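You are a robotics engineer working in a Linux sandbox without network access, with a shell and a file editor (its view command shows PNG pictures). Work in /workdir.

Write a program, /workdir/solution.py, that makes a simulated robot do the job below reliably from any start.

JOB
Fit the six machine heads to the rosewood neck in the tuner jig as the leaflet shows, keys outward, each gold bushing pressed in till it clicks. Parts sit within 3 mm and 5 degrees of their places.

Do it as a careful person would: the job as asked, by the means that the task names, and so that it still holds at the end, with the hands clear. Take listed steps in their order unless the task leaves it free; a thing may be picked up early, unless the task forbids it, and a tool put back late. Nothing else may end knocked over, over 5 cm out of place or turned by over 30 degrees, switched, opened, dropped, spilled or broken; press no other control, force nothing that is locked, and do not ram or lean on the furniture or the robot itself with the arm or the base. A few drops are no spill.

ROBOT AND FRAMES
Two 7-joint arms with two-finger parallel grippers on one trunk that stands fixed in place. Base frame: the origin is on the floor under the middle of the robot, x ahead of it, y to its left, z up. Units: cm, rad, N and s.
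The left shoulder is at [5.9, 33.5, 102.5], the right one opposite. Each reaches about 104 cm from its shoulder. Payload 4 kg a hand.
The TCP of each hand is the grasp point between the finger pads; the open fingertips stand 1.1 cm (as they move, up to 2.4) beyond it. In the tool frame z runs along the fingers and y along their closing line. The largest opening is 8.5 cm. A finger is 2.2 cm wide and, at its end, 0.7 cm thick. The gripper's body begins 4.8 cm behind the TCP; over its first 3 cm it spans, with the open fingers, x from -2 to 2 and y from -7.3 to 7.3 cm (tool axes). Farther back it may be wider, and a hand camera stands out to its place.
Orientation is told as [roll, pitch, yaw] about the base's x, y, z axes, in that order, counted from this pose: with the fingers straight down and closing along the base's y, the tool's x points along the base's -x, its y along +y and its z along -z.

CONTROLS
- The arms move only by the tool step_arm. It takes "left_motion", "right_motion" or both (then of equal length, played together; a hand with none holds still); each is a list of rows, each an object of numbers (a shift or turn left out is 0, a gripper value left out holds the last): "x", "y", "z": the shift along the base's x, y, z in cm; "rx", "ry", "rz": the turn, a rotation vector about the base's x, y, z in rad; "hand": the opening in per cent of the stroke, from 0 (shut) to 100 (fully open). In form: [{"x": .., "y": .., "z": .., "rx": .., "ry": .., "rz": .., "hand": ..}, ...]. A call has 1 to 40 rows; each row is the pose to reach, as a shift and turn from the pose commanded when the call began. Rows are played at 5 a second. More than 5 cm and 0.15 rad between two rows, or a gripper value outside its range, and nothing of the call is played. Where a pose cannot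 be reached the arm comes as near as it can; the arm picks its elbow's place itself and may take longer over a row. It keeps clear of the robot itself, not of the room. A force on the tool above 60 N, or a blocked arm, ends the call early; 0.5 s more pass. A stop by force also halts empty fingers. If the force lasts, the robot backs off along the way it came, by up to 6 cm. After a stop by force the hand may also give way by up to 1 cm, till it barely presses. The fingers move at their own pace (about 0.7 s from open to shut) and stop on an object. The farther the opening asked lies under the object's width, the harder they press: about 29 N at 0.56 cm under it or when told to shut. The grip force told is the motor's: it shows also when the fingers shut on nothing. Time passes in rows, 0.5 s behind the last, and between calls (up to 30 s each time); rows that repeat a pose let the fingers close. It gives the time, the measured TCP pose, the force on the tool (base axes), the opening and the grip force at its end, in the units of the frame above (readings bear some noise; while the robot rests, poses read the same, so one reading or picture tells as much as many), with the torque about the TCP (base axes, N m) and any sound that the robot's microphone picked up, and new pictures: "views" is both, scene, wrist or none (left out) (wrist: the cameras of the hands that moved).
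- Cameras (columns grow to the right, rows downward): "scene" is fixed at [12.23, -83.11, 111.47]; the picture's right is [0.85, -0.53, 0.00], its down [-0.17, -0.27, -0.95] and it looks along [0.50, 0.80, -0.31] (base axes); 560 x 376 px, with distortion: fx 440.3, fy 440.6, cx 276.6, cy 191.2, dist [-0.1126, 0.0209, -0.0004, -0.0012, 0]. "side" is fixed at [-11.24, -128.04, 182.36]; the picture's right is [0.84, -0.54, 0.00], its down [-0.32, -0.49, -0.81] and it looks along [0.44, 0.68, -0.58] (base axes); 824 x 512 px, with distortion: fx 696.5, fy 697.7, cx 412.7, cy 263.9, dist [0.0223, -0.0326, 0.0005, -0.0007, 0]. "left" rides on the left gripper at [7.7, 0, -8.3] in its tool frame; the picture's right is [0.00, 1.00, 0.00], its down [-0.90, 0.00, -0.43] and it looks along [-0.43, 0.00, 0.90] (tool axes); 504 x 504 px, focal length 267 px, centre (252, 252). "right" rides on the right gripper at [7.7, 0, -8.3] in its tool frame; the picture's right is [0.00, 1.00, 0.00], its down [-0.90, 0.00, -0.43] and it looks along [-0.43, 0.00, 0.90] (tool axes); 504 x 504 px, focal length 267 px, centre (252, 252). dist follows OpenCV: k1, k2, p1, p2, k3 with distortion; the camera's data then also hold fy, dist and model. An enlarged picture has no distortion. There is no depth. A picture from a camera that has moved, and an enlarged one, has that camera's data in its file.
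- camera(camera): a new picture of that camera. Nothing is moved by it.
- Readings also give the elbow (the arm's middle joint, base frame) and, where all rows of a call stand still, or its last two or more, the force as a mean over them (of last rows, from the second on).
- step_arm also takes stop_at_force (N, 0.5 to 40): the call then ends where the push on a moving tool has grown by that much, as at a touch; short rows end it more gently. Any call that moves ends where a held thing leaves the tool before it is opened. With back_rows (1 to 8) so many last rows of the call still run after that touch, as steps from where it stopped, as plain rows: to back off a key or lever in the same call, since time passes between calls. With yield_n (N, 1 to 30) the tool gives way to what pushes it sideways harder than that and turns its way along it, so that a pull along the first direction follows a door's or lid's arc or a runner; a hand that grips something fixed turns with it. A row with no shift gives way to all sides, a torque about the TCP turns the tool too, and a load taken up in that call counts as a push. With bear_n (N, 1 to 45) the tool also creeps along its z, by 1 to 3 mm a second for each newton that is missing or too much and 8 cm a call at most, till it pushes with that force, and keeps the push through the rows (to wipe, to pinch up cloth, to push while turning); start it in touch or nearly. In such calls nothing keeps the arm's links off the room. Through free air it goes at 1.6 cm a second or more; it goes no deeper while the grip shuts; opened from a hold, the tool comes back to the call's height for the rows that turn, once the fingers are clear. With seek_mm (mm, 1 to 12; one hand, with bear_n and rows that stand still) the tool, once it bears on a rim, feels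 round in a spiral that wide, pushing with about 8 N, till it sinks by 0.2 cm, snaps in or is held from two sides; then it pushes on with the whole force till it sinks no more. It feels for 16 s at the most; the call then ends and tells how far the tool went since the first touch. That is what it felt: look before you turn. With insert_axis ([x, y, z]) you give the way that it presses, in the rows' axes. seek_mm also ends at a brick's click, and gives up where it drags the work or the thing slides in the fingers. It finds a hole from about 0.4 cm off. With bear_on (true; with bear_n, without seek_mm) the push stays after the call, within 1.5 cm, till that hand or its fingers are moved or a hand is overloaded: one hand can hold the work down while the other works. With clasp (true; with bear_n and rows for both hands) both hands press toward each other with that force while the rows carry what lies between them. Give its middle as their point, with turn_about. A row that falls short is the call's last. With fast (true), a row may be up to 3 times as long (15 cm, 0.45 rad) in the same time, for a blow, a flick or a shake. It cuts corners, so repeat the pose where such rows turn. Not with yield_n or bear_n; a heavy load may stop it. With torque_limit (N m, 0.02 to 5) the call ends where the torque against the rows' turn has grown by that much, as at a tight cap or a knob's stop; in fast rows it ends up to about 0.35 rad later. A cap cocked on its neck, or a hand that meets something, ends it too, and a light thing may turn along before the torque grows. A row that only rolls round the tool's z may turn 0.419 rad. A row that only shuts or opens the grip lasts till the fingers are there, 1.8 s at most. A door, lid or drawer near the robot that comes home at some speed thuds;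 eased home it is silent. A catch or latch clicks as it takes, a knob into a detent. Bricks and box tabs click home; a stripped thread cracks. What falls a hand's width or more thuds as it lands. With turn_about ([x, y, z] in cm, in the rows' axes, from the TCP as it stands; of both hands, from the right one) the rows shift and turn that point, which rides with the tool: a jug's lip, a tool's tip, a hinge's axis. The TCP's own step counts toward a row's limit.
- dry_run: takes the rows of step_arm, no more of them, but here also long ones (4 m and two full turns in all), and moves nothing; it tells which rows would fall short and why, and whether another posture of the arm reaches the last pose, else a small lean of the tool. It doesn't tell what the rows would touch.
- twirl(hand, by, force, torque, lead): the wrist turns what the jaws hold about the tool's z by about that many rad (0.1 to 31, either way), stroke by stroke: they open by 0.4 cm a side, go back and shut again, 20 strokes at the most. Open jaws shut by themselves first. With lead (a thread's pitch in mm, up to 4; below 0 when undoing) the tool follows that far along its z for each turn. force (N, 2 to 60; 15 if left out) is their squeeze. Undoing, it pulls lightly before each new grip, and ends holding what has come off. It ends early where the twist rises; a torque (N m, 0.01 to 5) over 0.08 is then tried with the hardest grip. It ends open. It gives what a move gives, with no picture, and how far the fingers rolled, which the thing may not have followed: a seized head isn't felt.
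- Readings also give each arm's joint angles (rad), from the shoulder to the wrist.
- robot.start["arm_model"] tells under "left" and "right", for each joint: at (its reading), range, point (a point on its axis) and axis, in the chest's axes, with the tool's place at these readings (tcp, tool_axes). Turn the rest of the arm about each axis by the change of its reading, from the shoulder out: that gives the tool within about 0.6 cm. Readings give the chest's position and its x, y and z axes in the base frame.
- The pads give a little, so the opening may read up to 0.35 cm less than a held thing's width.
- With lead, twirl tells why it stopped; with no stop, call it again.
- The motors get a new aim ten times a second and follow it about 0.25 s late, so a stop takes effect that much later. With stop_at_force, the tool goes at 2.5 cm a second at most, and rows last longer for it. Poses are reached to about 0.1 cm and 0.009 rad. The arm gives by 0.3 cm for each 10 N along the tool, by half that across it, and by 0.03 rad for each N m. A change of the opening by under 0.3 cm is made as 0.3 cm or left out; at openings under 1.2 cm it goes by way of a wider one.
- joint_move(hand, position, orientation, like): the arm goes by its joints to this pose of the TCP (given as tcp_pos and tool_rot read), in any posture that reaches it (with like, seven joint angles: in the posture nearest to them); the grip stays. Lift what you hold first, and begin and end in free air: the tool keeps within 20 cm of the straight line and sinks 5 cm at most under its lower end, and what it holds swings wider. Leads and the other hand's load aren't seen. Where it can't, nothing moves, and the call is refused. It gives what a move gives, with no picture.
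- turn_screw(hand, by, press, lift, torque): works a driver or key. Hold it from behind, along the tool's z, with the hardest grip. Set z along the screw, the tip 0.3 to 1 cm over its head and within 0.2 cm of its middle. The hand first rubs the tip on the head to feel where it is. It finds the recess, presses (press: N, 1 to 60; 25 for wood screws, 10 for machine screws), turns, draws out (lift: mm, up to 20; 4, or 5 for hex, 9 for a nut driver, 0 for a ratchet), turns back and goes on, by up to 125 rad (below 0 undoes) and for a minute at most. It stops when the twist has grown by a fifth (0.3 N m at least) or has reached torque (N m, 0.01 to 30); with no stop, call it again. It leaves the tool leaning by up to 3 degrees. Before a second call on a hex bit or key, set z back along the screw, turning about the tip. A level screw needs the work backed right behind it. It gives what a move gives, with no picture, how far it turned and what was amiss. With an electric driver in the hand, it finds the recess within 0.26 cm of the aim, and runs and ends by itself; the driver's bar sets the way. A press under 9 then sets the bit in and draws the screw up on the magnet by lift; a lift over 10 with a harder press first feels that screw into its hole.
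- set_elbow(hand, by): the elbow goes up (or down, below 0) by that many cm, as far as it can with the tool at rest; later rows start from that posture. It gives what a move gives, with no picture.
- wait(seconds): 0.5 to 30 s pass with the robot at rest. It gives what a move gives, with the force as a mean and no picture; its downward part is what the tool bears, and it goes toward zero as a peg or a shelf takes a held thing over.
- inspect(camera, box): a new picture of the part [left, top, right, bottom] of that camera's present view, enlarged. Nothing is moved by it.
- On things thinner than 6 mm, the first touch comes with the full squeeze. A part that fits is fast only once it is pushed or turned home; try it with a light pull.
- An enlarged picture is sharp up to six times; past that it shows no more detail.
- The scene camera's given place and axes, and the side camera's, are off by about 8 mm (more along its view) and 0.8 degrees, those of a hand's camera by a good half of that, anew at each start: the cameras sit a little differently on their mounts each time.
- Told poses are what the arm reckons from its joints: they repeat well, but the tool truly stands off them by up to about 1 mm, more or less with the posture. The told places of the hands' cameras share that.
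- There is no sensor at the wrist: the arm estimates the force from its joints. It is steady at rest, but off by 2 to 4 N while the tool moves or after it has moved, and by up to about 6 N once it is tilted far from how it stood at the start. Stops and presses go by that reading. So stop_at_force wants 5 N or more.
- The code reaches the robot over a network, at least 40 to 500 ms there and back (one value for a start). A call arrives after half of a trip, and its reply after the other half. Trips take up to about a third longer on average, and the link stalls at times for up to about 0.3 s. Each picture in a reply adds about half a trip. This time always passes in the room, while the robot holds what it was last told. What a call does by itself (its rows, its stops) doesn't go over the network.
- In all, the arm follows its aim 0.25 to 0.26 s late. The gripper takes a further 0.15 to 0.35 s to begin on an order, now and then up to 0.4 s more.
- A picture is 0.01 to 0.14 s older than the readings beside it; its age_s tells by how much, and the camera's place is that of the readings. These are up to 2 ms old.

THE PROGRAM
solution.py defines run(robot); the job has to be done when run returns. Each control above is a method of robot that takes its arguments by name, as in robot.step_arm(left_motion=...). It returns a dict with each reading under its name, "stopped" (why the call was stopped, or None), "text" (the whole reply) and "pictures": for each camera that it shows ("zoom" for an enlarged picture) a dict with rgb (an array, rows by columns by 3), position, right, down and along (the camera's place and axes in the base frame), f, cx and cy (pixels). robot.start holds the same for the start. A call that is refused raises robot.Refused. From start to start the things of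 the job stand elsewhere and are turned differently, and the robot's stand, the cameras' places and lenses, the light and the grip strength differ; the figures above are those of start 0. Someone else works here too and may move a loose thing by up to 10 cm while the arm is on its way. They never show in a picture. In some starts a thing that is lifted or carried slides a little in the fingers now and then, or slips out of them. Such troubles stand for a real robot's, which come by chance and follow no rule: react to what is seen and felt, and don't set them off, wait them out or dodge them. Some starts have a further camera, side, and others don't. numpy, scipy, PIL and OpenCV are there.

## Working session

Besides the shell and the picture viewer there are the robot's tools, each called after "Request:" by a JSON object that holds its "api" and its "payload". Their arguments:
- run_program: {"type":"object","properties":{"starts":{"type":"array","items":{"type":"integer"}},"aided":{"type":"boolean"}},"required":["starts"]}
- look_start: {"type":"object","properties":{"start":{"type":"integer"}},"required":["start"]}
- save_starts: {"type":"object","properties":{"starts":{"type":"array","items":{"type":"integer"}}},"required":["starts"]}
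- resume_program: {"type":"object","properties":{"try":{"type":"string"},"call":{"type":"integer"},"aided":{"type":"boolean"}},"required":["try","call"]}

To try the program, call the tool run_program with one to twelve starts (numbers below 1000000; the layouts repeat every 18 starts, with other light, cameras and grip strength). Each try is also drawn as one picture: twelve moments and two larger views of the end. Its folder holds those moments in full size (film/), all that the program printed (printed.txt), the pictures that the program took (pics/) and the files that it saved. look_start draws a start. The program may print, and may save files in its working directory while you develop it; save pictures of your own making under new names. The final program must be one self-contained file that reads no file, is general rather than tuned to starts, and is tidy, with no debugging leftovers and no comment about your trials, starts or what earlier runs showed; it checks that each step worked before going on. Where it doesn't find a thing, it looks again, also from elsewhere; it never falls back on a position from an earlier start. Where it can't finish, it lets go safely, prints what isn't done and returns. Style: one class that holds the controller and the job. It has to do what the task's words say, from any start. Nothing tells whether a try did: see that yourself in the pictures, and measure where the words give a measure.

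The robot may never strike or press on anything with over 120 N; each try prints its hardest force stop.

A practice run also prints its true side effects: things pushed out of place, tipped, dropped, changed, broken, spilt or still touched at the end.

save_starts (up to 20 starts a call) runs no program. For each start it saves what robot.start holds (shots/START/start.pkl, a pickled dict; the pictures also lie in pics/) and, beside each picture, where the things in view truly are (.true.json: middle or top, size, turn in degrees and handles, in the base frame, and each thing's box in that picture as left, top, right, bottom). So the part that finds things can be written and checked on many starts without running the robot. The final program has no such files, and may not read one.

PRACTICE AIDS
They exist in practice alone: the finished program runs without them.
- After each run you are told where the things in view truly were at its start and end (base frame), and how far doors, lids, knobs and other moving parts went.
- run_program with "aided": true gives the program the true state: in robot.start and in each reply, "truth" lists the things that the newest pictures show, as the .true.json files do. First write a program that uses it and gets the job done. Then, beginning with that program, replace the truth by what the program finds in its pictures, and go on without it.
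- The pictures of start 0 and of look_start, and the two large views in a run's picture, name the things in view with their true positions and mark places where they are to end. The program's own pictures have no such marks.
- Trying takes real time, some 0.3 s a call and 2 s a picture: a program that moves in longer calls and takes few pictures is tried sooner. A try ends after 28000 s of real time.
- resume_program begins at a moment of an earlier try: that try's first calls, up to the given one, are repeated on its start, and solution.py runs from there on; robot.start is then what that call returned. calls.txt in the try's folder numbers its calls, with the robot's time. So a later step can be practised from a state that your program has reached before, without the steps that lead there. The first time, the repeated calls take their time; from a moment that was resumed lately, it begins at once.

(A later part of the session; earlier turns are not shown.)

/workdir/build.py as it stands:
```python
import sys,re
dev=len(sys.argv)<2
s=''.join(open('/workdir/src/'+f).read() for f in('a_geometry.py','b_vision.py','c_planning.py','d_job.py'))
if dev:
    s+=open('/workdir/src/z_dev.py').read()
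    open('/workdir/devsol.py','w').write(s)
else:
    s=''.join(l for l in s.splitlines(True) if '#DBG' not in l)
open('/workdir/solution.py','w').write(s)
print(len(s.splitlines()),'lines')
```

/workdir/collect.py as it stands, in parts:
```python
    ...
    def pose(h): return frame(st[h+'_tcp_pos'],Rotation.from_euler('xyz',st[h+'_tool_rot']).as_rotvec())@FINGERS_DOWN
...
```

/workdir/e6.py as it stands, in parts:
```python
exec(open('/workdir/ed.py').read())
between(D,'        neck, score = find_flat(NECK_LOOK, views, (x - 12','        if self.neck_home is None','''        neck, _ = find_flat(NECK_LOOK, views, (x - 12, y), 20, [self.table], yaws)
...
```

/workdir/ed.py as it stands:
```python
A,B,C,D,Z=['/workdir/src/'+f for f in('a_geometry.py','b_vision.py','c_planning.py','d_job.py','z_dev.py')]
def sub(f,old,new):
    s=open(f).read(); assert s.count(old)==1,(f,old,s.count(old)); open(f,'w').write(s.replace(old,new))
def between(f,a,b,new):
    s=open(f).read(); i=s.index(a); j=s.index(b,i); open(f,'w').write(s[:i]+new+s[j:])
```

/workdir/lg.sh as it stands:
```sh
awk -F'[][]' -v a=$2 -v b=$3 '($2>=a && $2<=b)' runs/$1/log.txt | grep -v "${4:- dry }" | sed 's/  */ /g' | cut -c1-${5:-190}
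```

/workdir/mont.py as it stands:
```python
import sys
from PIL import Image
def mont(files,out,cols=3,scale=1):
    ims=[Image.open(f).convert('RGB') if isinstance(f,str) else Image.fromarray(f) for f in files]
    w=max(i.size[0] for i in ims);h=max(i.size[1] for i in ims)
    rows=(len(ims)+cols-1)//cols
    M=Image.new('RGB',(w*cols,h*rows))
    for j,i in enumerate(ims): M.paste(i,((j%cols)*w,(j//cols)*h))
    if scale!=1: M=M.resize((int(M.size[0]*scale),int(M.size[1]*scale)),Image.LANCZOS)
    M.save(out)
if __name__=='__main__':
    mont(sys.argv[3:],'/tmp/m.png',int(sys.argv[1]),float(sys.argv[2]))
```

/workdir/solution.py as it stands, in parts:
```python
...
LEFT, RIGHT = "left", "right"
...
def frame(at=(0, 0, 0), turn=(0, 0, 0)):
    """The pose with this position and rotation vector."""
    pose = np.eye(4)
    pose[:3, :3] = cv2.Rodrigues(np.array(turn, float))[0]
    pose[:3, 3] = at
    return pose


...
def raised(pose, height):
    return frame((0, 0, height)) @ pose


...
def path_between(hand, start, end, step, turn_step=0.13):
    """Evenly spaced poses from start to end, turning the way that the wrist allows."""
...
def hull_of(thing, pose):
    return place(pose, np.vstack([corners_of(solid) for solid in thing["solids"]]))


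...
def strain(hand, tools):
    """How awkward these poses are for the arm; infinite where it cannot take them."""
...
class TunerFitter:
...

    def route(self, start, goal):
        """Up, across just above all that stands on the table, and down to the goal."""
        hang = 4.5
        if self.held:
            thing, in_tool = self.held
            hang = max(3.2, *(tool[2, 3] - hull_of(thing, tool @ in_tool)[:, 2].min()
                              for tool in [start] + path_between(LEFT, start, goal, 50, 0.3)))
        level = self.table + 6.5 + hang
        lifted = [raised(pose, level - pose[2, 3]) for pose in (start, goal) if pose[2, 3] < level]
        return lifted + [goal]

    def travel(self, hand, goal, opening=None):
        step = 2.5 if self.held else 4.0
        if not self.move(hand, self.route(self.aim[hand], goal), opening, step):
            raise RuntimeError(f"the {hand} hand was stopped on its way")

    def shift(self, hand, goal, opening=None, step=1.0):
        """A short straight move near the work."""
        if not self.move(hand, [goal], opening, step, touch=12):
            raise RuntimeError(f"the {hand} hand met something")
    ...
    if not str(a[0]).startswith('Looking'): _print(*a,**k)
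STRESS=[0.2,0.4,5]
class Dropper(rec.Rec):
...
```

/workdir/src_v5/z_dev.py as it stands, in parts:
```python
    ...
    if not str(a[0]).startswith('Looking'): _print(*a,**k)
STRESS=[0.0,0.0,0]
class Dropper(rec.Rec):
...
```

View /workdir/runs/025_start35/film.png

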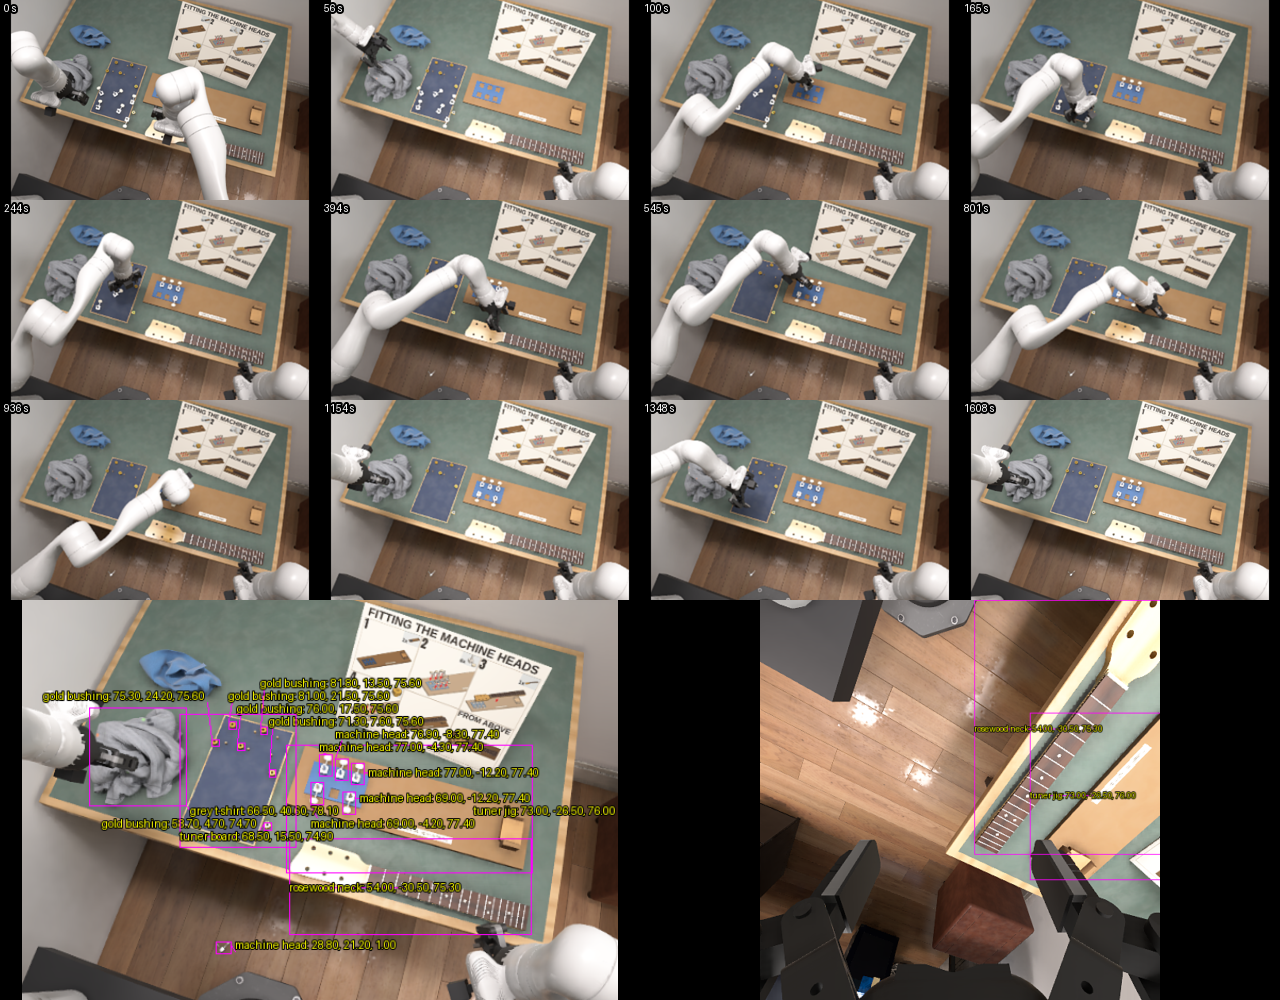

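```bash
cd /workdir && python3 - <<'E'
exec(open('/workdir/ed.py').read())
between(D,'    def route(self, start, goal):','    def travel(','''    def route(self, start, goal):
        """Up, across just above all that stands on the table, and down to the goal.

        A held part is first taken away from the table's edge.
        """
        hang, inland = 4.5, 0.0
        if self.held:
            thing, in_tool = self.held
            hang = max(3.2, *(tool[2, 3] - hull_of(thing, tool @ in_tool)[:, 2].min()
                              for tool in [start] + path_between(LEFT, start, goal, 50, 0.3)))
            inland = min(self.board[0, 3] - 5, goal[0, 3]) - start[0, 3]
        level = self.table + 6.5 + hang
        stops = [raised(pose, level - pose[2, 3]) for pose in (start, goal) if pose[2, 3] < level]
        away = frame((inland, 0, level - start[2, 3])) @ start
        if inland > 2 and start[2, 3] < level and strain(LEFT, away) < 2:
            stops.insert(1, away)
        return stops + [goal]

''')
sub(Z,'STRESS=[0.2,0.4,5]','STRESS=[0.0,0.0,0]')
E
python3 build.py final && awk 'length>100 {print FILENAME": "FNR": "length": "$0}' solution.py; python3 -c "import ast;ast.parse(open('/workdir/solution.py').read())"; cp solution.py final_026.py
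```

```text
1699 lines
```

Request:
{"api": "run_program", "payload": {"starts": [102,103,104,105,106,107,108,109,110,111,112,113]}}

```text
start 102: the program ran to its end; ended at 725 s after 430 calls; force stops 0; side effects: none; picture: runs/026_start102/film.png
truly, at the start (base frame, cm): tuner jig middle [73.0, -16.5, 76.0], turned -90.0 degrees; rosewood neck middle [56.5, -16.9, 75.3], turned -89.0 degrees; machine head middle [57.5, 31.6, 76.9], turned -86.0 degrees; machine head middle [56.3, 23.8, 76.9], turned -131.0 degrees; machine head middle [53.3, 16.7, 76.9], turned 142.0 degrees; machine head middle [68.9, 31.9, 76.9], turned -114.0 degrees; machine head middle [65.3, 25.7, 76.9], turned 145.0 degrees; machine head middle [71.5, 19.8, 76.9], turned 31.0 degrees; gold bushing middle [60.1, 13.8, 74.7], turned 132.0 degrees; gold bushing middle [66.8, 18.3, 75.6], turned 80.0 degrees; gold bushing middle [71.7, 25.2, 75.6], turned 11.0 degrees; gold bushing middle [81.0, 31.5, 75.6], turned 180.0 degrees; gold bushing middle [81.0, 25.5, 75.6], turned 180.0 degrees; gold bushing middle [79.9, 21.5, 75.6], turned 94.0 degrees; tuner board middle [68.5, 25.5, 74.9], turned -90.0 degrees; grey t-shirt middle [66.5, 50.6, 78.1], its own corners (two of the hem, then the upper outer ends) [[52.9, 55.0, 74.2], [66.5, 52.4, 74.1], [57.9, 42.9, 74.3], [59.5, 58.4, 74.1]], the middle of its top edge [80.5, 49.7, 74.9], 13% lying open
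truly, at the end (base frame, cm): tuner jig middle [73.0, -16.5, 76.0], turned -90.0 degrees; rosewood neck middle [72.9, -17.4, 78.0], turned -90.0 degrees; machine head middle [69.0, -2.2, 77.4], turned 89.0 degrees; machine head middle [77.0, 1.7, 77.4], turned -90.0 degrees; machine head middle [69.0, 5.8, 77.4], turned 89.0 degrees; machine head middle [69.1, 1.8, 77.4], turned 90.0 degrees; machine head middle [77.0, 5.7, 77.4], turned -90.0 degrees; machine head middle [77.0, -2.3, 77.4], turned -90.0 degrees; gold bushing middle [70.5, 1.8, 78.2], turned 173.0 degrees; gold bushing middle [70.5, 5.8, 78.2], turned 77.0 degrees; gold bushing middle [70.5, -2.2, 78.2], turned -20.0 degrees; gold bushing middle [75.5, 5.8, 78.2], turned 165.0 degrees; gold bushing middle [75.5, 1.8, 78.2], turned 99.0 degrees; gold bushing middle [75.5, -2.2, 78.2], turned 120.0 degrees; tuner board middle [68.5, 25.5, 74.9], turned -90.0 degrees; grey t-shirt middle [66.5, 50.6, 78.1], its own corners (two of the hem, then the upper outer ends) [[52.9, 55.0, 74.2], [66.5, 52.4, 74.1], [57.9, 42.9, 74.3], [59.5, 58.4, 74.1]], the middle of its top edge [80.5, 49.7, 74.9], 13% lying open
Looking afresh: the left hand was stopped on its way
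Looking afresh: the left hand was stopped on its way
Done. Machine heads in their pockets: 6 of 6. Neck laid over the posts: yes. Bushings pressed in: 6 of 6. Hands clear: yes.

start 103: the program ran to its end; ended at 649 s after 356 calls; force stops 0; side effects: none; picture: runs/026_start103/film.png
truly, at the start (base frame, cm): tuner jig middle [73.0, -26.5, 76.0], turned -90.0 degrees; rosewood neck middle [54.4, -25.5, 75.3], turned -89.0 degrees; machine head middle [55.7, 21.8, 76.9], turned 122.0 degrees; machine head middle [53.5, 14.8, 76.9], turned 48.0 degrees; machine head middle [57.5, 9.5, 76.9], turned -90.0 degrees; machine head middle [62.9, 10.1, 76.9], turned -167.0 degrees; machine head middle [66.0, 15.3, 76.9], turned -96.0 degrees; machine head middle [70.8, 7.5, 76.9], turned 89.0 degrees; gold bushing middle [74.8, 13.8, 75.6], turned -34.0 degrees; gold bushing middle [64.3, 19.3, 75.6], turned 158.0 degrees; gold bushing middle [70.9, 18.6, 75.6], turned -31.0 degrees; gold bushing middle [79.6, 23.2, 75.6], turned 115.0 degrees; gold bushing middle [82.4, 19.9, 75.6], turned -171.0 degrees; gold bushing middle [81.0, 9.5, 75.6], turned 180.0 degrees; grey t-shirt middle [66.5, 40.6, 78.1], its own corners (two of the hem, then the upper outer ends) [[52.9, 45.0, 74.2], [66.5, 42.4, 74.1], [57.9, 32.9, 74.3], [59.5, 48.4, 74.1]], the middle of its top edge [80.4, 39.7, 74.9], 13% lying open; tuner board middle [68.5, 15.5, 74.9], turned -90.0 degrees
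truly, at the end (base frame, cm): tuner jig middle [73.0, -26.5, 76.0], turned -90.0 degrees; rosewood neck middle [72.9, -27.4, 78.0], turned -90.0 degrees; machine head middle [69.0, -4.3, 77.4], turned 89.0 degrees; machine head middle [76.9, -8.3, 77.4], turned -90.0 degrees; machine head middle [76.9, -4.2, 77.4], turned -90.0 degrees; machine head middle [69.0, -8.3, 77.4], turned 90.0 degrees; machine head middle [76.9, -12.2, 77.4], turned -90.0 degrees; machine head middle [69.0, -12.3, 77.4], turned 90.0 degrees; gold bushing middle [75.4, -4.2, 78.2], turned 16.0 degrees; gold bushing middle [70.4, -8.2, 78.2], turned 177.0 degrees; gold bushing middle [70.4, -4.2, 78.2], turned -52.0 degrees; gold bushing middle [70.4, -12.2, 78.2], turned 146.0 degrees; gold bushing middle [75.4, -8.2, 78.2], turned 166.0 degrees; gold bushing middle [75.4, -12.2, 78.2], turned 119.0 degrees; grey t-shirt middle [66.5, 40.6, 78.1], its own corners (two of the hem, then the upper outer ends) [[52.9, 45.0, 74.2], [66.5, 42.4, 74.1], [57.9, 32.9, 74.3], [59.5, 48.4, 74.1]], the middle of its top edge [80.4, 39.7, 74.9], 13% lying open; tuner board middle [68.5, 15.5, 74.9], turned -90.0 degrees
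Done. Machine heads in their pockets: 6 of 6. Neck laid over the posts: yes. Bushings pressed in: 6 of 6. Hands clear: yes.

start 104: the program ran to its end; ended at 719 s after 388 calls; force stops 0; side effects: none; picture: runs/026_start104/film.png
truly, at the start (base frame, cm): tuner jig middle [73.0, -21.5, 76.0], turned -90.0 degrees; rosewood neck middle [55.5, -21.5, 75.3], turned -92.0 degrees; machine head middle [54.8, 26.6, 76.9], turned -3.0 degrees; machine head middle [57.5, 20.6, 76.9], turned -86.0 degrees; machine head middle [57.5, 14.5, 76.9], turned -90.0 degrees; machine head middle [70.2, 26.6, 76.9], turned -134.0 degrees; machine head middle [68.5, 17.7, 76.9], turned -53.0 degrees; machine head middle [60.0, 8.9, 76.0], turned -95.0 degrees; gold bushing middle [76.0, 26.5, 75.6], turned 180.0 degrees; gold bushing middle [63.3, 23.6, 75.6], turned -63.0 degrees; gold bushing middle [76.7, 23.1, 75.6], turned 23.0 degrees; gold bushing middle [81.0, 26.5, 75.6], turned 180.0 degrees; gold bushing middle [80.9, 23.2, 75.6], turned 150.0 degrees; gold bushing middle [82.3, 12.8, 75.6], turned -52.0 degrees; tuner board middle [68.5, 20.5, 74.9], turned -90.0 degrees
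truly, at the end (base frame, cm): tuner jig middle [73.0, -21.5, 76.0], turned -90.0 degrees; rosewood neck middle [72.9, -22.4, 78.0], turned -90.0 degrees; machine head middle [69.0, 0.7, 77.4], turned 90.0 degrees; machine head middle [69.0, -7.3, 77.4], turned 90.0 degrees; machine head middle [76.9, -3.3, 77.4], turned -90.0 degrees; machine head middle [76.9, -7.3, 77.4], turned -90.0 degrees; machine head middle [76.9, 0.7, 77.4], turned -90.0 degrees; machine head middle [69.0, -3.3, 77.4], turned 89.0 degrees; gold bushing middle [70.4, -7.3, 78.2], turned 170.0 degrees; gold bushing middle [70.4, 0.7, 78.2], turned -106.0 degrees; gold bushing middle [70.4, -3.3, 78.2], turned -6.0 degrees; gold bushing middle [75.4, -7.3, 78.2], turned 130.0 degrees; gold bushing middle [75.4, -3.3, 78.2], turned 87.0 degrees; gold bushing middle [75.4, 0.7, 78.2], turned -55.0 degrees; grey t-shirt middle [66.5, 45.6, 78.1], its own corners (two of the hem, then the upper outer ends) [[52.9, 50.0, 74.2], [66.5, 47.4, 74.1], [57.9, 37.9, 74.3], [59.5, 53.4, 74.1]], the middle of its top edge [80.4, 44.7, 74.9], 13% lying open; tuner board middle [68.5, 20.5, 74.9], turned -90.0 degrees
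Looking afresh: the fingers did not close on a bushing
Done. Machine heads in their pockets: 6 of 6. Neck laid over the posts: yes. Bushings pressed in: 6 of 6. Hands clear: yes.

start 105: the program ran to its end; ended at 680 s after 386 calls; force stops 0; side effects: none; picture: runs/026_start105/film.png
truly, at the start (base frame, cm): tuner jig middle [73.0, -21.5, 76.0], turned -90.0 degrees; rosewood neck middle [58.0, -25.4, 75.3], turned -91.0 degrees; machine head middle [57.0, 29.6, 76.9], turned 29.0 degrees; machine head middle [54.8, 21.3, 76.9], turned 165.0 degrees; machine head middle [57.5, 14.5, 76.9], turned -90.0 degrees; machine head middle [66.0, 26.4, 76.9], turned -93.0 degrees; machine head middle [72.3, 17.5, 76.9], turned -44.0 degrees; machine head middle [56.9, 9.3, 76.3], turned 24.0 degrees; gold bushing middle [65.6, 14.0, 75.6], turned -22.0 degrees; gold bushing middle [71.8, 22.8, 75.6], turned 71.0 degrees; gold bushing middle [73.2, 12.6, 75.6], turned 168.0 degrees; gold bushing middle [81.0, 26.5, 75.6], turned 180.0 degrees; gold bushing middle [79.7, 19.4, 75.6], turned -139.0 degrees; gold bushing middle [81.0, 14.5, 75.6], turned 180.0 degrees; tuner board middle [68.5, 20.5, 74.9], turned -90.0 degrees; grey t-shirt middle [66.5, 45.6, 78.1], its own corners (two of the hem, then the upper outer ends) [[52.9, 50.0, 74.2], [66.5, 47.4, 74.1], [57.9, 37.9, 74.3], [59.5, 53.4, 74.1]], the middle of its top edge [80.4, 44.7, 74.9], 13% lying open
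truly, at the end (base frame, cm): tuner jig middle [73.0, -21.5, 76.0], turned -90.0 degrees; rosewood neck middle [73.0, -22.4, 78.0], turned -90.0 degrees; machine head middle [69.1, -7.2, 77.4], turned 90.0 degrees; machine head middle [69.1, 0.8, 77.4], turned 90.0 degrees; machine head middle [77.0, 0.7, 77.4], turned -90.0 degrees; machine head middle [77.0, -7.2, 77.4], turned -90.0 degrees; machine head middle [77.0, -3.3, 77.4], turned -91.0 degrees; machine head middle [69.1, -3.2, 77.4], turned 90.0 degrees; gold bushing middle [70.5, -3.2, 78.2], turned -24.0 degrees; gold bushing middle [70.5, -7.2, 78.2], turned 44.0 degrees; gold bushing middle [70.5, 0.8, 78.2], turned 72.0 degrees; gold bushing middle [75.5, -7.2, 78.2], turned 169.0 degrees; gold bushing middle [75.5, 0.8, 78.2], turned 143.0 degrees; gold bushing middle [75.5, -3.2, 78.2], turned 168.0 degrees; grey t-shirt middle [66.5, 45.6, 78.1], its own corners (two of the hem, then the upper outer ends) [[52.9, 50.0, 74.2], [66.5, 47.4, 74.1], [57.9, 37.9, 74.3], [59.5, 53.4, 74.1]], the middle of its top edge [80.4, 44.7, 74.9], 13% lying open; tuner board middle [68.5, 20.5, 74.9], turned -90.0 degrees
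Looking afresh: the fingers did not close on a bushing
Done. Machine heads in their pockets: 6 of 6. Neck laid over the posts: yes. Bushings pressed in: 6 of 6. Hands clear: yes.

start 106: the program ran to its end; ended at 609 s after 353 calls; force stops 0; side effects: none; picture: runs/026_start106/film.png
truly, at the start (base frame, cm): tuner jig middle [73.0, -11.5, 76.0], turned -90.0 degrees; rosewood neck middle [51.9, -14.8, 75.3], turned -92.0 degrees; machine head middle [57.5, 36.6, 76.9], turned -86.0 degrees; machine head middle [57.5, 30.6, 76.9], turned -86.0 degrees; machine head middle [57.5, 24.5, 76.9], turned -90.0 degrees; machine head middle [64.0, 30.4, 76.9], turned 40.0 degrees; machine head middle [71.4, 22.3, 76.9], turned 177.0 degrees; machine head middle [58.1, 20.1, 76.3], turned -64.0 degrees; gold bushing middle [74.5, 34.1, 75.6], turned -46.0 degrees; gold bushing middle [65.6, 36.3, 75.6], turned 62.0 degrees; gold bushing middle [64.7, 20.2, 74.7], turned 115.0 degrees; gold bushing middle [81.6, 38.1, 75.6], turned 98.0 degrees; gold bushing middle [81.0, 30.5, 75.6], turned 180.0 degrees; gold bushing middle [82.5, 24.5, 75.6], turned -100.0 degrees; grey t-shirt middle [66.5, 55.6, 78.1], its own corners (two of the hem, then the upper outer ends) [[52.9, 60.0, 74.2], [66.5, 57.4, 74.1], [57.9, 47.9, 74.3], [59.5, 63.5, 74.1]], the middle of its top edge [80.4, 54.7, 74.9], 13% lying open; tuner board middle [68.5, 30.5, 74.9], turned -90.0 degrees
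truly, at the end (base frame, cm): tuner jig middle [73.0, -11.5, 76.0], turned -90.0 degrees; rosewood neck middle [72.9, -12.3, 78.0], turned -90.0 degrees; machine head middle [77.0, 10.8, 77.4], turned -90.0 degrees; machine head middle [77.0, 2.8, 77.4], turned -90.0 degrees; machine head middle [77.0, 6.8, 77.4], turned -89.0 degrees; machine head middle [69.0, 2.8, 77.4], turned 91.0 degrees; machine head middle [69.1, 10.8, 77.4], turned 89.0 degrees; machine head middle [69.0, 6.8, 77.4], turned 90.0 degrees; gold bushing middle [70.5, 2.8, 78.2], turned -88.0 degrees; gold bushing middle [70.5, 6.8, 78.2], turned 56.0 degrees; gold bushing middle [70.5, 10.8, 78.2], turned -173.0 degrees; gold bushing middle [75.5, 6.8, 78.2], turned 54.0 degrees; gold bushing middle [75.5, 2.8, 78.2], turned 147.0 degrees; gold bushing middle [75.5, 10.8, 78.2], turned -104.0 degrees; tuner board middle [68.5, 30.5, 74.9], turned -90.0 degrees; grey t-shirt middle [66.5, 55.6, 78.1], its own corners (two of the hem, then the upper outer ends) [[52.9, 60.0, 74.2], [66.5, 57.4, 74.1], [57.9, 47.9, 74.3], [59.5, 63.5, 74.1]], the middle of its top edge [80.4, 54.7, 74.9], 13% lying open
Done. Machine heads in their pockets: 6 of 6. Neck laid over the posts: yes. Bushings pressed in: 6 of 6. Hands clear: yes.

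start 107: the program ran to its end; ended at 580 s after 354 calls; force stops 0; side effects: none; picture: runs/026_start107/film.png
truly, at the start (base frame, cm): tuner jig middle [73.0, -26.5, 76.0], turned -90.0 degrees; rosewood neck middle [54.0, -30.5, 75.3], turned -90.0 degrees; machine head middle [57.5, 21.6, 76.9], turned -86.0 degrees; machine head middle [64.2, 23.6, 76.9], turned -44.0 degrees; machine head middle [53.0, 6.4, 76.9], turned 91.0 degrees; machine head middle [64.6, 6.8, 76.9], turned -88.0 degrees; machine head middle [58.5, 11.1, 76.9], turned -102.0 degrees; machine head middle [65.8, 15.0, 76.9], turned -127.0 degrees; gold bushing middle [58.7, 4.7, 74.7], turned -124.0 degrees; gold bushing middle [71.3, 7.6, 75.6], turned -136.0 degrees; gold bushing middle [76.0, 17.5, 75.6], turned -139.0 degrees; gold bushing middle [81.0, 21.5, 75.6], turned 180.0 degrees; gold bushing middle [75.3, 24.2, 75.6], turned -3.0 degrees; gold bushing middle [81.8, 13.5, 75.6], turned 76.0 degrees; grey t-shirt middle [66.5, 40.6, 78.1], its own corners (two of the hem, then the upper outer ends) [[52.9, 45.0, 74.2], [66.5, 42.4, 74.1], [57.9, 32.9, 74.3], [59.5, 48.4, 74.1]], the middle of its top edge [80.4, 39.7, 74.9], 13% lying open; tuner board middle [68.5, 15.5, 74.9], turned -90.0 degrees
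truly, at the end (base frame, cm): tuner jig middle [73.0, -26.5, 76.0], turned -90.0 degrees; rosewood neck middle [73.0, -27.3, 78.0], turned -90.0 degrees; machine head middle [69.1, -12.2, 77.4], turned 90.0 degrees; machine head middle [77.0, -4.2, 77.4], turned -89.0 degrees; machine head middle [69.1, -8.2, 77.4], turned 90.0 degrees; machine head middle [69.1, -4.2, 77.4], turned 90.0 degrees; machine head middle [77.0, -8.2, 77.4], turned -90.0 degrees; machine head middle [77.0, -12.2, 77.4], turned -90.0 degrees; gold bushing middle [70.5, -8.2, 78.2], turned -54.0 degrees; gold bushing middle [70.5, -4.2, 78.2], turned -141.0 degrees; gold bushing middle [75.5, -4.2, 78.2], turned 126.0 degrees; gold bushing middle [75.5, -12.2, 78.2], turned 131.0 degrees; gold bushing middle [70.5, -12.2, 78.2], turned -104.0 degrees; gold bushing middle [75.5, -8.2, 78.2], turned 80.0 degrees; grey t-shirt middle [66.5, 40.6, 78.1], its own corners (two of the hem, then the upper outer ends) [[52.9, 45.0, 74.2], [66.5, 42.4, 74.1], [57.9, 32.9, 74.3], [59.5, 48.4, 74.1]], the middle of its top edge [80.4, 39.7, 74.9], 13% lying open; tuner board middle [68.5, 15.5, 74.9], turned -90.0 degrees
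Done. Machine heads in their pockets: 6 of 6. Neck laid over the posts: yes. Bushings pressed in: 6 of 6. Hands clear: yes.

start 108: the program ran to its end; ended at 661 s after 408 calls; force stops 0; side effects: none; picture: runs/026_start108/film.png
truly, at the start (base frame, cm): tuner jig middle [73.0, -21.5, 76.0], turned -90.0 degrees; rosewood neck middle [57.3, -22.7, 75.3], turned -86.0 degrees; machine head middle [57.5, 26.6, 76.9], turned -86.0 degrees; machine head middle [53.4, 21.3, 76.9], turned 107.0 degrees; machine head middle [79.7, 15.4, 76.9], turned -38.0 degrees; machine head middle [58.5, 16.3, 76.9], turned 66.0 degrees; machine head middle [70.3, 21.8, 76.9], turned -75.0 degrees; machine head middle [70.3, 11.5, 76.9], turned -146.0 degrees; gold bushing middle [70.6, 16.9, 75.6], turned -67.0 degrees; gold bushing middle [60.7, 7.5, 74.7], turned -134.0 degrees; gold bushing middle [75.1, 11.2, 75.6], turned -66.0 degrees; gold bushing middle [81.0, 26.5, 75.6], turned 180.0 degrees; gold bushing middle [81.0, 20.5, 75.6], turned 180.0 degrees; gold bushing middle [71.2, 28.3, 75.6], turned -130.0 degrees; tuner board middle [68.5, 20.5, 74.9], turned -90.0 degrees
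truly, at the end (base frame, cm): tuner jig middle [73.0, -21.5, 76.0], turned -90.0 degrees; rosewood neck middle [73.0, -22.4, 78.0], turned -90.0 degrees; machine head middle [69.0, 0.7, 77.4], turned 90.0 degrees; machine head middle [69.1, -3.3, 77.4], turned 90.0 degrees; machine head middle [77.0, -7.3, 77.4], turned -90.0 degrees; machine head middle [77.1, 0.7, 77.4], turned -90.0 degrees; machine head middle [77.0, -3.3, 77.4], turned -90.0 degrees; machine head middle [69.1, -7.3, 77.4], turned 90.0 degrees; gold bushing middle [75.6, 0.7, 78.2], turned -99.0 degrees; gold bushing middle [70.6, 0.7, 78.2], turned -114.0 degrees; gold bushing middle [70.5, -7.3, 78.2], turned -76.0 degrees; gold bushing middle [75.5, -3.3, 78.2], turned 166.0 degrees; gold bushing middle [75.5, -7.3, 78.2], turned 168.0 degrees; gold bushing middle [70.5, -3.3, 78.2], turned -157.0 degrees; grey t-shirt middle [66.5, 45.6, 78.1], its own corners (two of the hem, then the upper outer ends) [[52.9, 50.0, 74.2], [66.5, 47.4, 74.1], [57.9, 37.9, 74.3], [59.5, 53.4, 74.1]], the middle of its top edge [80.4, 44.7, 74.9], 13% lying open; tuner board middle [68.5, 20.5, 74.9], turned -90.0 degrees
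Looking afresh: the neck could not be lifted
Done. Machine heads in their pockets: 6 of 6. Neck laid over the posts: yes. Bushings pressed in: 6 of 6. Hands clear: yes.

start 109: the program ran to its end; ended at 756 s after 373 calls; force stops 0; side effects: none; picture: runs/026_start109/film.png
truly, at the start (base frame, cm): tuner jig middle [73.0, -21.5, 76.0], turned -90.0 degrees; rosewood neck middle [57.2, -22.3, 75.3], turned -92.0 degrees; machine head middle [51.5, 28.2, 76.5], turned 99.0 degrees; machine head middle [57.5, 20.6, 76.9], turned -86.0 degrees; machine head middle [52.9, 11.9, 76.9], turned 134.0 degrees; machine head middle [62.9, 15.5, 76.9], turned -84.0 degrees; machine head middle [58.8, 27.3, 76.9], turned 51.0 degrees; machine head middle [61.5, 8.0, 76.1], turned 135.0 degrees; gold bushing middle [71.7, 23.0, 75.6], turned -171.0 degrees; gold bushing middle [73.1, 26.2, 75.6], turned 100.0 degrees; gold bushing middle [72.7, 15.3, 75.6], turned -20.0 degrees; gold bushing middle [81.0, 29.4, 75.6], turned 91.0 degrees; gold bushing middle [81.0, 20.5, 75.6], turned 180.0 degrees; gold bushing middle [82.8, 11.6, 75.6], turned 36.0 degrees; grey t-shirt middle [66.5, 45.6, 78.1], its own corners (two of the hem, then the upper outer ends) [[52.9, 50.0, 74.2], [66.5, 47.4, 74.1], [57.9, 37.9, 74.3], [59.5, 53.4, 74.1]], the middle of its top edge [80.4, 44.7, 74.9], 13% lying open; tuner board middle [68.5, 20.5, 74.9], turned -90.0 degrees
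truly, at the end (base frame, cm): tuner jig middle [73.0, -21.5, 76.0], turned -90.0 degrees; rosewood neck middle [73.0, -22.4, 78.0], turned -90.0 degrees; machine head middle [69.1, 0.8, 77.4], turned 90.0 degrees; machine head middle [77.0, -3.3, 77.4], turned -90.0 degrees; machine head middle [77.0, 0.8, 77.4], turned -90.0 degrees; machine head middle [77.0, -7.3, 77.4], turned -90.0 degrees; machine head middle [69.1, -7.2, 77.4], turned 90.0 degrees; machine head middle [69.1, -3.3, 77.4], turned 90.0 degrees; gold bushing middle [70.5, -3.3, 78.2], turned 127.0 degrees; gold bushing middle [70.5, 0.7, 78.2], turned 80.0 degrees; gold bushing middle [70.5, -7.3, 78.2], turned -31.0 degrees; gold bushing middle [75.5, -3.3, 78.2], turned 25.0 degrees; gold bushing middle [75.5, -7.3, 78.2], turned 172.0 degrees; gold bushing middle [75.5, 0.7, 78.2], turned 53.0 degrees; grey t-shirt middle [66.5, 45.6, 78.1], its own corners (two of the hem, then the upper outer ends) [[52.9, 50.0, 74.2], [66.5, 47.4, 74.1], [57.9, 37.9, 74.3], [59.5, 53.4, 74.1]], the middle of its top edge [80.4, 44.7, 74.9], 13% lying open; tuner board middle [68.5, 20.5, 74.9], turned -90.0 degrees
Done. Machine heads in their pockets: 6 of 6. Neck laid over the posts: yes. Bushings pressed in: 6 of 6. Hands clear: yes.

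start 110: the program ran to its end; ended at 601 s after 356 calls; force stops 0; side effects: none; picture: runs/026_start110/film.png
truly, at the start (base frame, cm): tuner jig middle [73.0, -16.5, 76.0], turned -90.0 degrees; rosewood neck middle [57.3, -15.8, 75.3], turned -91.0 degrees; machine head middle [57.5, 31.6, 76.9], turned -86.0 degrees; machine head middle [57.5, 25.6, 76.9], turned -86.0 degrees; machine head middle [55.6, 19.8, 76.9], turned -121.0 degrees; machine head middle [68.8, 30.6, 76.9], turned 73.0 degrees; machine head middle [68.8, 24.8, 76.9], turned 133.0 degrees; machine head middle [69.3, 19.5, 76.9], turned 87.0 degrees; gold bushing middle [76.0, 31.5, 75.6], turned 180.0 degrees; gold bushing middle [62.5, 26.3, 75.6], turned -124.0 degrees; gold bushing middle [58.9, 14.4, 74.7], turned 81.0 degrees; gold bushing middle [82.8, 29.4, 75.6], turned 97.0 degrees; gold bushing middle [81.0, 25.5, 75.6], turned 180.0 degrees; gold bushing middle [81.0, 19.5, 75.6], turned 180.0 degrees; grey t-shirt middle [66.5, 50.6, 78.1], its own corners (two of the hem, then the upper outer ends) [[52.9, 55.0, 74.2], [66.5, 52.4, 74.1], [57.9, 42.9, 74.3], [59.5, 58.4, 74.1]], the middle of its top edge [80.5, 49.7, 74.9], 13% lying open; tuner board middle [68.5, 25.5, 74.9], turned -90.0 degrees
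truly, at the end (base frame, cm): tuner jig middle [73.0, -16.5, 76.0], turned -90.0 degrees; rosewood neck middle [72.9, -17.4, 78.0], turned -90.0 degrees; machine head middle [77.0, 1.7, 77.4], turned -90.0 degrees; machine head middle [77.0, -2.3, 77.4], turned -90.0 degrees; machine head middle [69.0, 1.8, 77.4], turned 90.0 degrees; machine head middle [77.0, 5.7, 77.4], turned -90.0 degrees; machine head middle [69.0, 5.7, 77.4], turned 90.0 degrees; machine head middle [69.0, -2.3, 77.4], turned 91.0 degrees; gold bushing middle [75.5, 5.7, 78.2], turned 164.0 degrees; gold bushing middle [70.5, 1.7, 78.2], turned -154.0 degrees; gold bushing middle [70.5, 5.7, 78.2], turned 120.0 degrees; gold bushing middle [70.5, -2.3, 78.2], turned 74.0 degrees; gold bushing middle [75.5, -2.3, 78.2], turned 170.0 degrees; gold bushing middle [75.5, 1.7, 78.2], turned 165.0 degrees; tuner board middle [68.5, 25.5, 74.9], turned -90.0 degrees; grey t-shirt middle [66.5, 50.6, 78.1], its own corners (two of the hem, then the upper outer ends) [[52.9, 55.0, 74.2], [66.5, 52.4, 74.1], [57.9, 42.9, 74.3], [59.5, 58.4, 74.1]], the middle of its top edge [80.5, 49.7, 74.9], 13% lying open
Done. Machine heads in their pockets: 6 of 6. Neck laid over the posts: yes. Bushings pressed in: 6 of 6. Hands clear: yes.

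start 111: the program ran to its end; ended at 701 s after 436 calls; force stops 0; side effects: none; picture: runs/026_start111/film.png
truly, at the start (base frame, cm): tuner jig middle [73.0, -26.5, 76.0], turned -90.0 degrees; rosewood neck middle [56.0, -26.1, 75.3], turned -91.0 degrees; machine head middle [61.9, 24.5, 76.9], turned -25.0 degrees; machine head middle [57.5, 15.6, 76.9], turned -86.0 degrees; machine head middle [57.5, 9.5, 76.9], turned -90.0 degrees; machine head middle [73.8, 8.7, 76.9], turned -170.0 degrees; machine head middle [66.0, 15.3, 76.9], turned -96.0 degrees; machine head middle [64.1, 8.2, 76.9], turned -69.0 degrees; gold bushing middle [77.8, 8.1, 75.6], turned -73.0 degrees; gold bushing middle [76.6, 19.2, 75.6], turned -93.0 degrees; gold bushing middle [69.8, 10.3, 75.6], turned -44.0 degrees; gold bushing middle [82.5, 14.6, 75.6], turned -77.0 degrees; gold bushing middle [71.6, 23.1, 75.6], turned 31.0 degrees; gold bushing middle [81.8, 3.0, 74.7], turned -42.0 degrees; grey t-shirt middle [66.5, 40.6, 78.1], its own corners (two of the hem, then the upper outer ends) [[52.9, 45.0, 74.2], [66.5, 42.4, 74.1], [57.9, 32.9, 74.3], [59.5, 48.4, 74.1]], the middle of its top edge [80.4, 39.7, 74.9], 13% lying open; tuner board middle [68.5, 15.5, 74.9], turned -90.0 degrees
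truly, at the end (base frame, cm): tuner jig middle [73.0, -26.5, 76.0], turned -90.0 degrees; rosewood neck middle [72.9, -27.4, 78.0], turned -90.0 degrees; machine head middle [69.0, -8.3, 77.4], turned 91.0 degrees; machine head middle [77.0, -12.3, 77.4], turned -90.0 degrees; machine head middle [77.0, -4.3, 77.4], turned -90.0 degrees; machine head middle [69.0, -12.3, 77.4], turned 90.0 degrees; machine head middle [77.0, -8.3, 77.4], turned -90.0 degrees; machine head middle [69.0, -4.3, 77.4], turned 90.0 degrees; gold bushing middle [75.4, -8.3, 78.2], turned -90.0 degrees; gold bushing middle [75.4, -4.3, 78.2], turned -84.0 degrees; gold bushing middle [70.4, -8.3, 78.2], turned 128.0 degrees; gold bushing middle [75.4, -12.3, 78.2], turned -49.0 degrees; gold bushing middle [70.4, -4.3, 78.2], turned -12.0 degrees; gold bushing middle [70.4, -12.3, 78.2], turned -140.0 degrees; grey t-shirt middle [66.5, 40.6, 78.1], its own corners (two of the hem, then the upper outer ends) [[52.9, 45.0, 74.2], [66.5, 42.4, 74.1], [57.9, 32.9, 74.3], [59.5, 48.4, 74.1]], the middle of its top edge [80.4, 39.7, 74.9], 13% lying open; tuner board middle [68.5, 15.5, 74.9], turned -90.0 degrees
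Looking afresh: the fingers did not close on a bushing
Looking afresh: a bushing is not on its post
Done. Machine heads in their pockets: 6 of 6. Neck laid over the posts: yes. Bushings pressed in: 6 of 6. Hands clear: yes.

start 112: the program ran to its end; ended at 684 s after 358 calls; force stops 0; side effects: none; picture: runs/026_start112/film.png
truly, at the start (base frame, cm): tuner jig middle [73.0, -21.5, 76.0], turned -90.0 degrees; rosewood neck middle [56.2, -25.3, 75.3], turned -94.0 degrees; machine head middle [57.5, 26.6, 76.9], turned -86.0 degrees; machine head middle [57.5, 20.6, 76.9], turned -86.0 degrees; machine head middle [57.5, 14.5, 76.9], turned -90.0 degrees; machine head middle [65.5, 12.0, 76.9], turned -11.0 degrees; machine head middle [66.6, 19.0, 76.9], turned 113.0 degrees; machine head middle [58.3, 9.4, 76.0], turned -99.0 degrees; gold bushing middle [71.8, 17.6, 75.6], turned 69.0 degrees; gold bushing middle [78.8, 11.2, 75.6], turned 3.0 degrees; gold bushing middle [72.4, 10.2, 74.7], turned 159.0 degrees; gold bushing middle [82.5, 29.3, 75.6], turned 49.0 degrees; gold bushing middle [72.1, 28.9, 75.6], turned -2.0 degrees; gold bushing middle [81.0, 14.5, 75.6], turned 180.0 degrees; tuner board middle [68.5, 20.5, 74.9], turned -90.0 degrees; grey t-shirt middle [66.5, 45.6, 78.1], its own corners (two of the hem, then the upper outer ends) [[52.9, 50.0, 74.2], [66.5, 47.4, 74.1], [57.9, 37.9, 74.3], [59.5, 53.4, 74.1]], the middle of its top edge [80.4, 44.7, 74.9], 13% lying open
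truly, at the end (base frame, cm): tuner jig middle [73.0, -21.5, 76.0], turned -90.0 degrees; rosewood neck middle [73.0, -22.3, 78.0], turned -90.0 degrees; machine head middle [69.1, -3.3, 77.4], turned 91.0 degrees; machine head middle [77.0, -3.2, 77.4], turned -91.0 degrees; machine head middle [69.1, -7.2, 77.4], turned 90.0 degrees; machine head middle [69.1, 0.7, 77.4], turned 91.0 degrees; machine head middle [77.0, 0.8, 77.4], turned -90.0 degrees; machine head middle [77.0, -7.2, 77.4], turned -91.0 degrees; gold bushing middle [70.5, -7.2, 78.2], turned 41.0 degrees; gold bushing middle [75.5, 0.8, 78.2], turned -5.0 degrees; gold bushing middle [70.5, -3.2, 78.2], turned -142.0 degrees; gold bushing middle [75.5, -3.2, 78.2], turned -11.0 degrees; gold bushing middle [70.5, 0.8, 78.2], turned -100.0 degrees; gold bushing middle [75.5, -7.2, 78.2], turned 170.0 degrees; grey t-shirt middle [66.5, 45.6, 78.1], its own corners (two of the hem, then the upper outer ends) [[52.9, 50.0, 74.2], [66.5, 47.4, 74.1], [57.9, 37.9, 74.3], [59.5, 53.4, 74.1]], the middle of its top edge [80.4, 44.7, 74.9], 13% lying open; tuner board middle [68.5, 20.5, 74.9], turned -90.0 degrees
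Done. Machine heads in their pockets: 6 of 6. Neck laid over the posts: yes. Bushings pressed in: 6 of 6. Hands clear: yes.

start 113: the program ran to its end; ended at 974 s after 491 calls; force stops 0; side effects: none; picture: runs/026_start113/film.png
truly, at the start (base frame, cm): tuner jig middle [73.0, -26.5, 76.0], turned -90.0 degrees; rosewood neck middle [54.9, -28.2, 75.3], turned -92.0 degrees; machine head middle [57.2, 22.0, 76.9], turned -86.0 degrees; machine head middle [52.2, 17.6, 76.9], turned 94.0 degrees; machine head middle [57.2, 9.9, 76.9], turned -90.0 degrees; machine head middle [65.7, 21.8, 76.9], turned -93.0 degrees; machine head middle [66.9, 16.7, 76.9], turned 171.0 degrees; machine head middle [65.2, 10.8, 76.9], turned 88.0 degrees; gold bushing middle [71.3, 15.6, 75.6], turned -147.0 degrees; gold bushing middle [57.3, 4.3, 74.7], turned -103.0 degrees; gold bushing middle [73.8, 9.9, 75.6], turned 24.0 degrees; gold bushing middle [80.7, 21.9, 75.6], turned 180.0 degrees; gold bushing middle [82.6, 14.0, 75.6], turned 83.0 degrees; gold bushing middle [80.4, 19.0, 75.6], turned -8.0 degrees
truly, at the end (base frame, cm): tuner jig middle [73.0, -26.5, 76.0], turned -90.0 degrees; rosewood neck middle [72.9, -27.4, 78.0], turned -90.0 degrees; machine head middle [76.9, -12.3, 77.4], turned -90.0 degrees; machine head middle [68.9, -12.3, 77.4], turned 90.0 degrees; machine head middle [76.9, -4.3, 77.4], turned -90.0 degrees; machine head middle [76.9, -8.3, 77.4], turned -89.0 degrees; machine head middle [68.9, -4.3, 77.4], turned 90.0 degrees; machine head middle [68.9, -8.3, 77.4], turned 90.0 degrees; gold bushing middle [70.3, -8.3, 78.2], turned -140.0 degrees; gold bushing middle [70.3, -4.3, 78.2], turned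 -48.0 degrees; gold bushing middle [75.3, -8.3, 78.2], turned -8.0 degrees; gold bushing middle [75.3, -4.3, 78.2], turned 175.0 degrees; gold bushing middle [70.4, -12.3, 78.2], turned 68.0 degrees; gold bushing middle [75.4, -12.3, 78.2], turned 45.0 degrees; grey t-shirt middle [66.5, 40.6, 78.1], its own corners (two of the hem, then the upper outer ends) [[52.9, 45.0, 74.2], [66.5, 42.4, 74.1], [57.9, 32.9, 74.3], [59.5, 48.4, 74.1]], the middle of its top edge [80.4, 39.7, 74.9], 13% lying open; tuner board middle [68.2, 16.0, 74.9], turned -90.0 degrees
Looking afresh: a machine head does not go into its pocket
Looking afresh: the left hand was stopped on its way
Done. Machine heads in their pockets: 6 of 6. Neck laid over the posts: yes. Bushings pressed in: 6 of 6. Hands clear: yes.
```

```bash
cd /workdir && cp solution.py fallback_026.py && bash lg.sh 025_start34 512 560 " dry \|option\| check" 200 | head -48; grep -l "did not close" runs/*/log.txt; cat pv.py; ls runs/026_start104 runs/026_start104/pics | head -20
```

```text
[512] move left [74.98 3.08 76.52] [ 0.74 -0.42 4.97] [-0.14 -0.58 -0.17] [1.3, 0.6, 3.0] 0.59 stopped in row 26 (left hand): the force on the tool changed by as much as was asked; the ['heard: snap']
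[512] press 28 True -0.03 0.59
[513] grip left 2.60 2.59 None [-0.6, 1.2, -0.1] []
[514] move left [75.81 2.71 83.92] [-0.02 0.07 -0.04] [ 0.31 0.42 -0.17] [-0.2, 1.4, -2.2] 2.59 []
[514] CHECKPOINT [0, 1, 2, 3, 4, 5] True [0]
[515] move left [81.7 27.58 85.74] [-0.03 0.02 0.01] [ 0.1 0.38 -0.08] [1.0, 1.3, -0.5] 8.51 []
[517] move left [78.1 25.27 83.87] [ 0.02 -0.01 -0.03] [0.06 0.51 0.11] [-2.3, 1.9, 0.0] 8.51 []
[519] move left [81.08 22.21 85.74] [-0.01 0.04 -0.08] [-0.06 0.17 0.08] [0.0, 2.0, -1.3] 8.51 []
[520] examined bushing [82.51 24.53 74.87] 0.00 -0.00 0.80
[520] pinch 3.86 [82.2 25.37 78.41] -42.68 30.38 1.58
[522] move left [82.2 25.37 83.06] [-0.06 0.05 0.05] [0.07 0.36 0.1 ] [0.8, 1.7, -0.8] 2.23 []
[523] hover [-0.08 0.02 0. ] 0.82
[524] move left [82.13 25.39 78.41] [-0.05 0.01 -0.14] [-0.11 0.14 -0.01] [0.5, 0.7, 0.5] 2.23 []
[525] grip left 0 0.00 None [0.0, 1.3, -0.4] []
[525] TROUBLE the fingers did not close on a bushing 
[526] grip left 2.40 2.39 None [0.0, 1.3, -0.4] []
[527] move left [74.49 26.21 98. ] [-0.04 0.01 0.04] [-0.08 -0.05 0.05] [0.2, -0.1, -0.9] 2.39 []
[528] park left [ 54.98 29.98 104.99] [0.106, 0.232, 0.044, 1.625, 0.01, 0.984, -0.065]
[529] move left [73.94 11.71 84.4 ] [0.03 0.03 0.01] [ 0.3 -0.04 0.2 ] [2.9, 1.4, -1.0] 8.51 []
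[531] move left [70.16 10.54 83.91] [0.01 0.03 0.02] [-0.12 0.06 0.33] [0.5, 1.6, 0.2] 8.51 []
[533] move left [72.13 6.88 85.73] [ 0.03 0.04 -0.05] [-0.01 0.17 -0.1 ] [-0.6, 0.0, 0.1] 8.51 []
[534] refit jig [-0.09 0.02 -0.02] 0.42 0.83
[535] move left [72.42 1.47 91.12] [ 0.04 -0.02 0.03] [-0.2 -0.09 0.14] [0.4, 0.8, -4.1] 8.51 []
[537] move left [64.96 8.68 91.17] [-0.01 -0.03 -0.03] [0.23 0. 0.01] [0.4, -1.3, -0.2] 8.51 []
[539] move left [72.96 16.18 91.17] [-0.01 0.04 -0.01] [ 0.23 0.1 -0.04] [1.1, 1.6, -0.1] 8.51 []
[541] move left [64.96 23.68 91.17] [-0.01 -0.01 0.03] [0.23 0. 0.01] [0.4, 2.6, -2.6] 8.51 []
[543] move left [72.96 31.18 91.17] [-0.01 -0.03 -0.03] [-0.11 0.15 0.05] [1.8, 0.7, -0.4] 8.51 []
[545] move left [64.96 38.68 91.17] [-0.03 0.05 0.06] [-0.11 -0. 0.13] [1.4, 1.0, -0.8] 8.51 []
[547] move left [71.75 46.01 91.23] [ 0.03 -0. -0.01] [-0.11 -0.06 -0.07] [-0.1, -1.5, -1.0] 8.51 []
[548] bushings [(array([81.5, 38.3, 76.2]), 0.51), (array([86.7, 24.6, 75.2]), 0.48), (array([65.5, 36.3, 75.9]), 0.39), (array([65. , 19.8, 75.2]), 0.34), (array([71.7, 15.8, 76.2]), 0.27), (array([8
[548] CHECKPOINT [0, 1, 2, 3, 4, 5] True [0]
[549] move left [80.31 40.54 84.7 ] [ 0.03 -0.06 -0.02] [-0.02 -0.05 -0.04] [-0.3, -0.3, -0.4] 8.51 []
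[551] move left [77.25 37.74 85.06] [-0.06 0.01 0.01] [ 0.08 -0.26 0.09] [-1.1, 1.1, -0.2] 8.51 []
[553] move left [81.01 34.47 87.3 ] [-0.01 0.07 -0.04] [-0.26 0.03 0.25] [-1.8, 1.9, -1.8] 8.51 []
[554] examined bushing [81.6 38.12 74.93] 0.01 0.00 0.79
[556] move left [81.44 38.09 82.84] [ 0.04 -0.05 -0.04] [-0.07 0.09 0.09] [-1.9, 1.4, 0.9] 2.75 []
[557] hover [ 0. -0.03 0. ] 0.74
[558] move left [81.44 38.06 78.22] [ 0. -0.03 0. ] [-0.07 0.09 0.09] [0.2, 0.7, 1.5] 2.75 []
[559] grip left 0 1.60 None [0.1, 0.7, 1.4] []
[560] move left [72.75 16.89 83.93] [-0.02 0. -0.01] [ 0.02 0.13 -0.16] [-0.9, 0.6, -0.5] 1.60 []
runs/014_start3/log.txt
runs/019_start17/log.txt
runs/023_start8/log.txt
runs/025_start34/log.txt
"""pv.py run:idx ... : the raw pictures"""
import sys,rec,cv2
from mont import mont
ims=[];C={}
for a in sys.argv[1:]:
    run,i=a.split(':')
    if run not in C: C={run:rec.load(f'runs/{run}/rec.pkl')}
    calls=C[run]; i=[k for k in range(int(i),len(calls)) if calls[k][2].get('pictures')][0]
    im=cv2.resize(list(calls[i][2]['pictures'].values())[0]['rgb'],(400,400),interpolation=cv2.INTER_AREA); cv2.putText(im,run[4:]+':%d'%i,(5,20),0,.6,(255,255,0),2); ims.append(im)
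mont(ims,'/tmp/m.png',min(4,len(ims)),1)
runs/026_start104:
calls.txt
film
film.png
pics
printed.txt
solution.py

runs/026_start104/pics:
000_left.json
000_left.png
000_right.json
000_right.png
000_scene.json
000_scene.png
000_side.json
000_side.png
007_left.json
007_left.png
010_left.json
```

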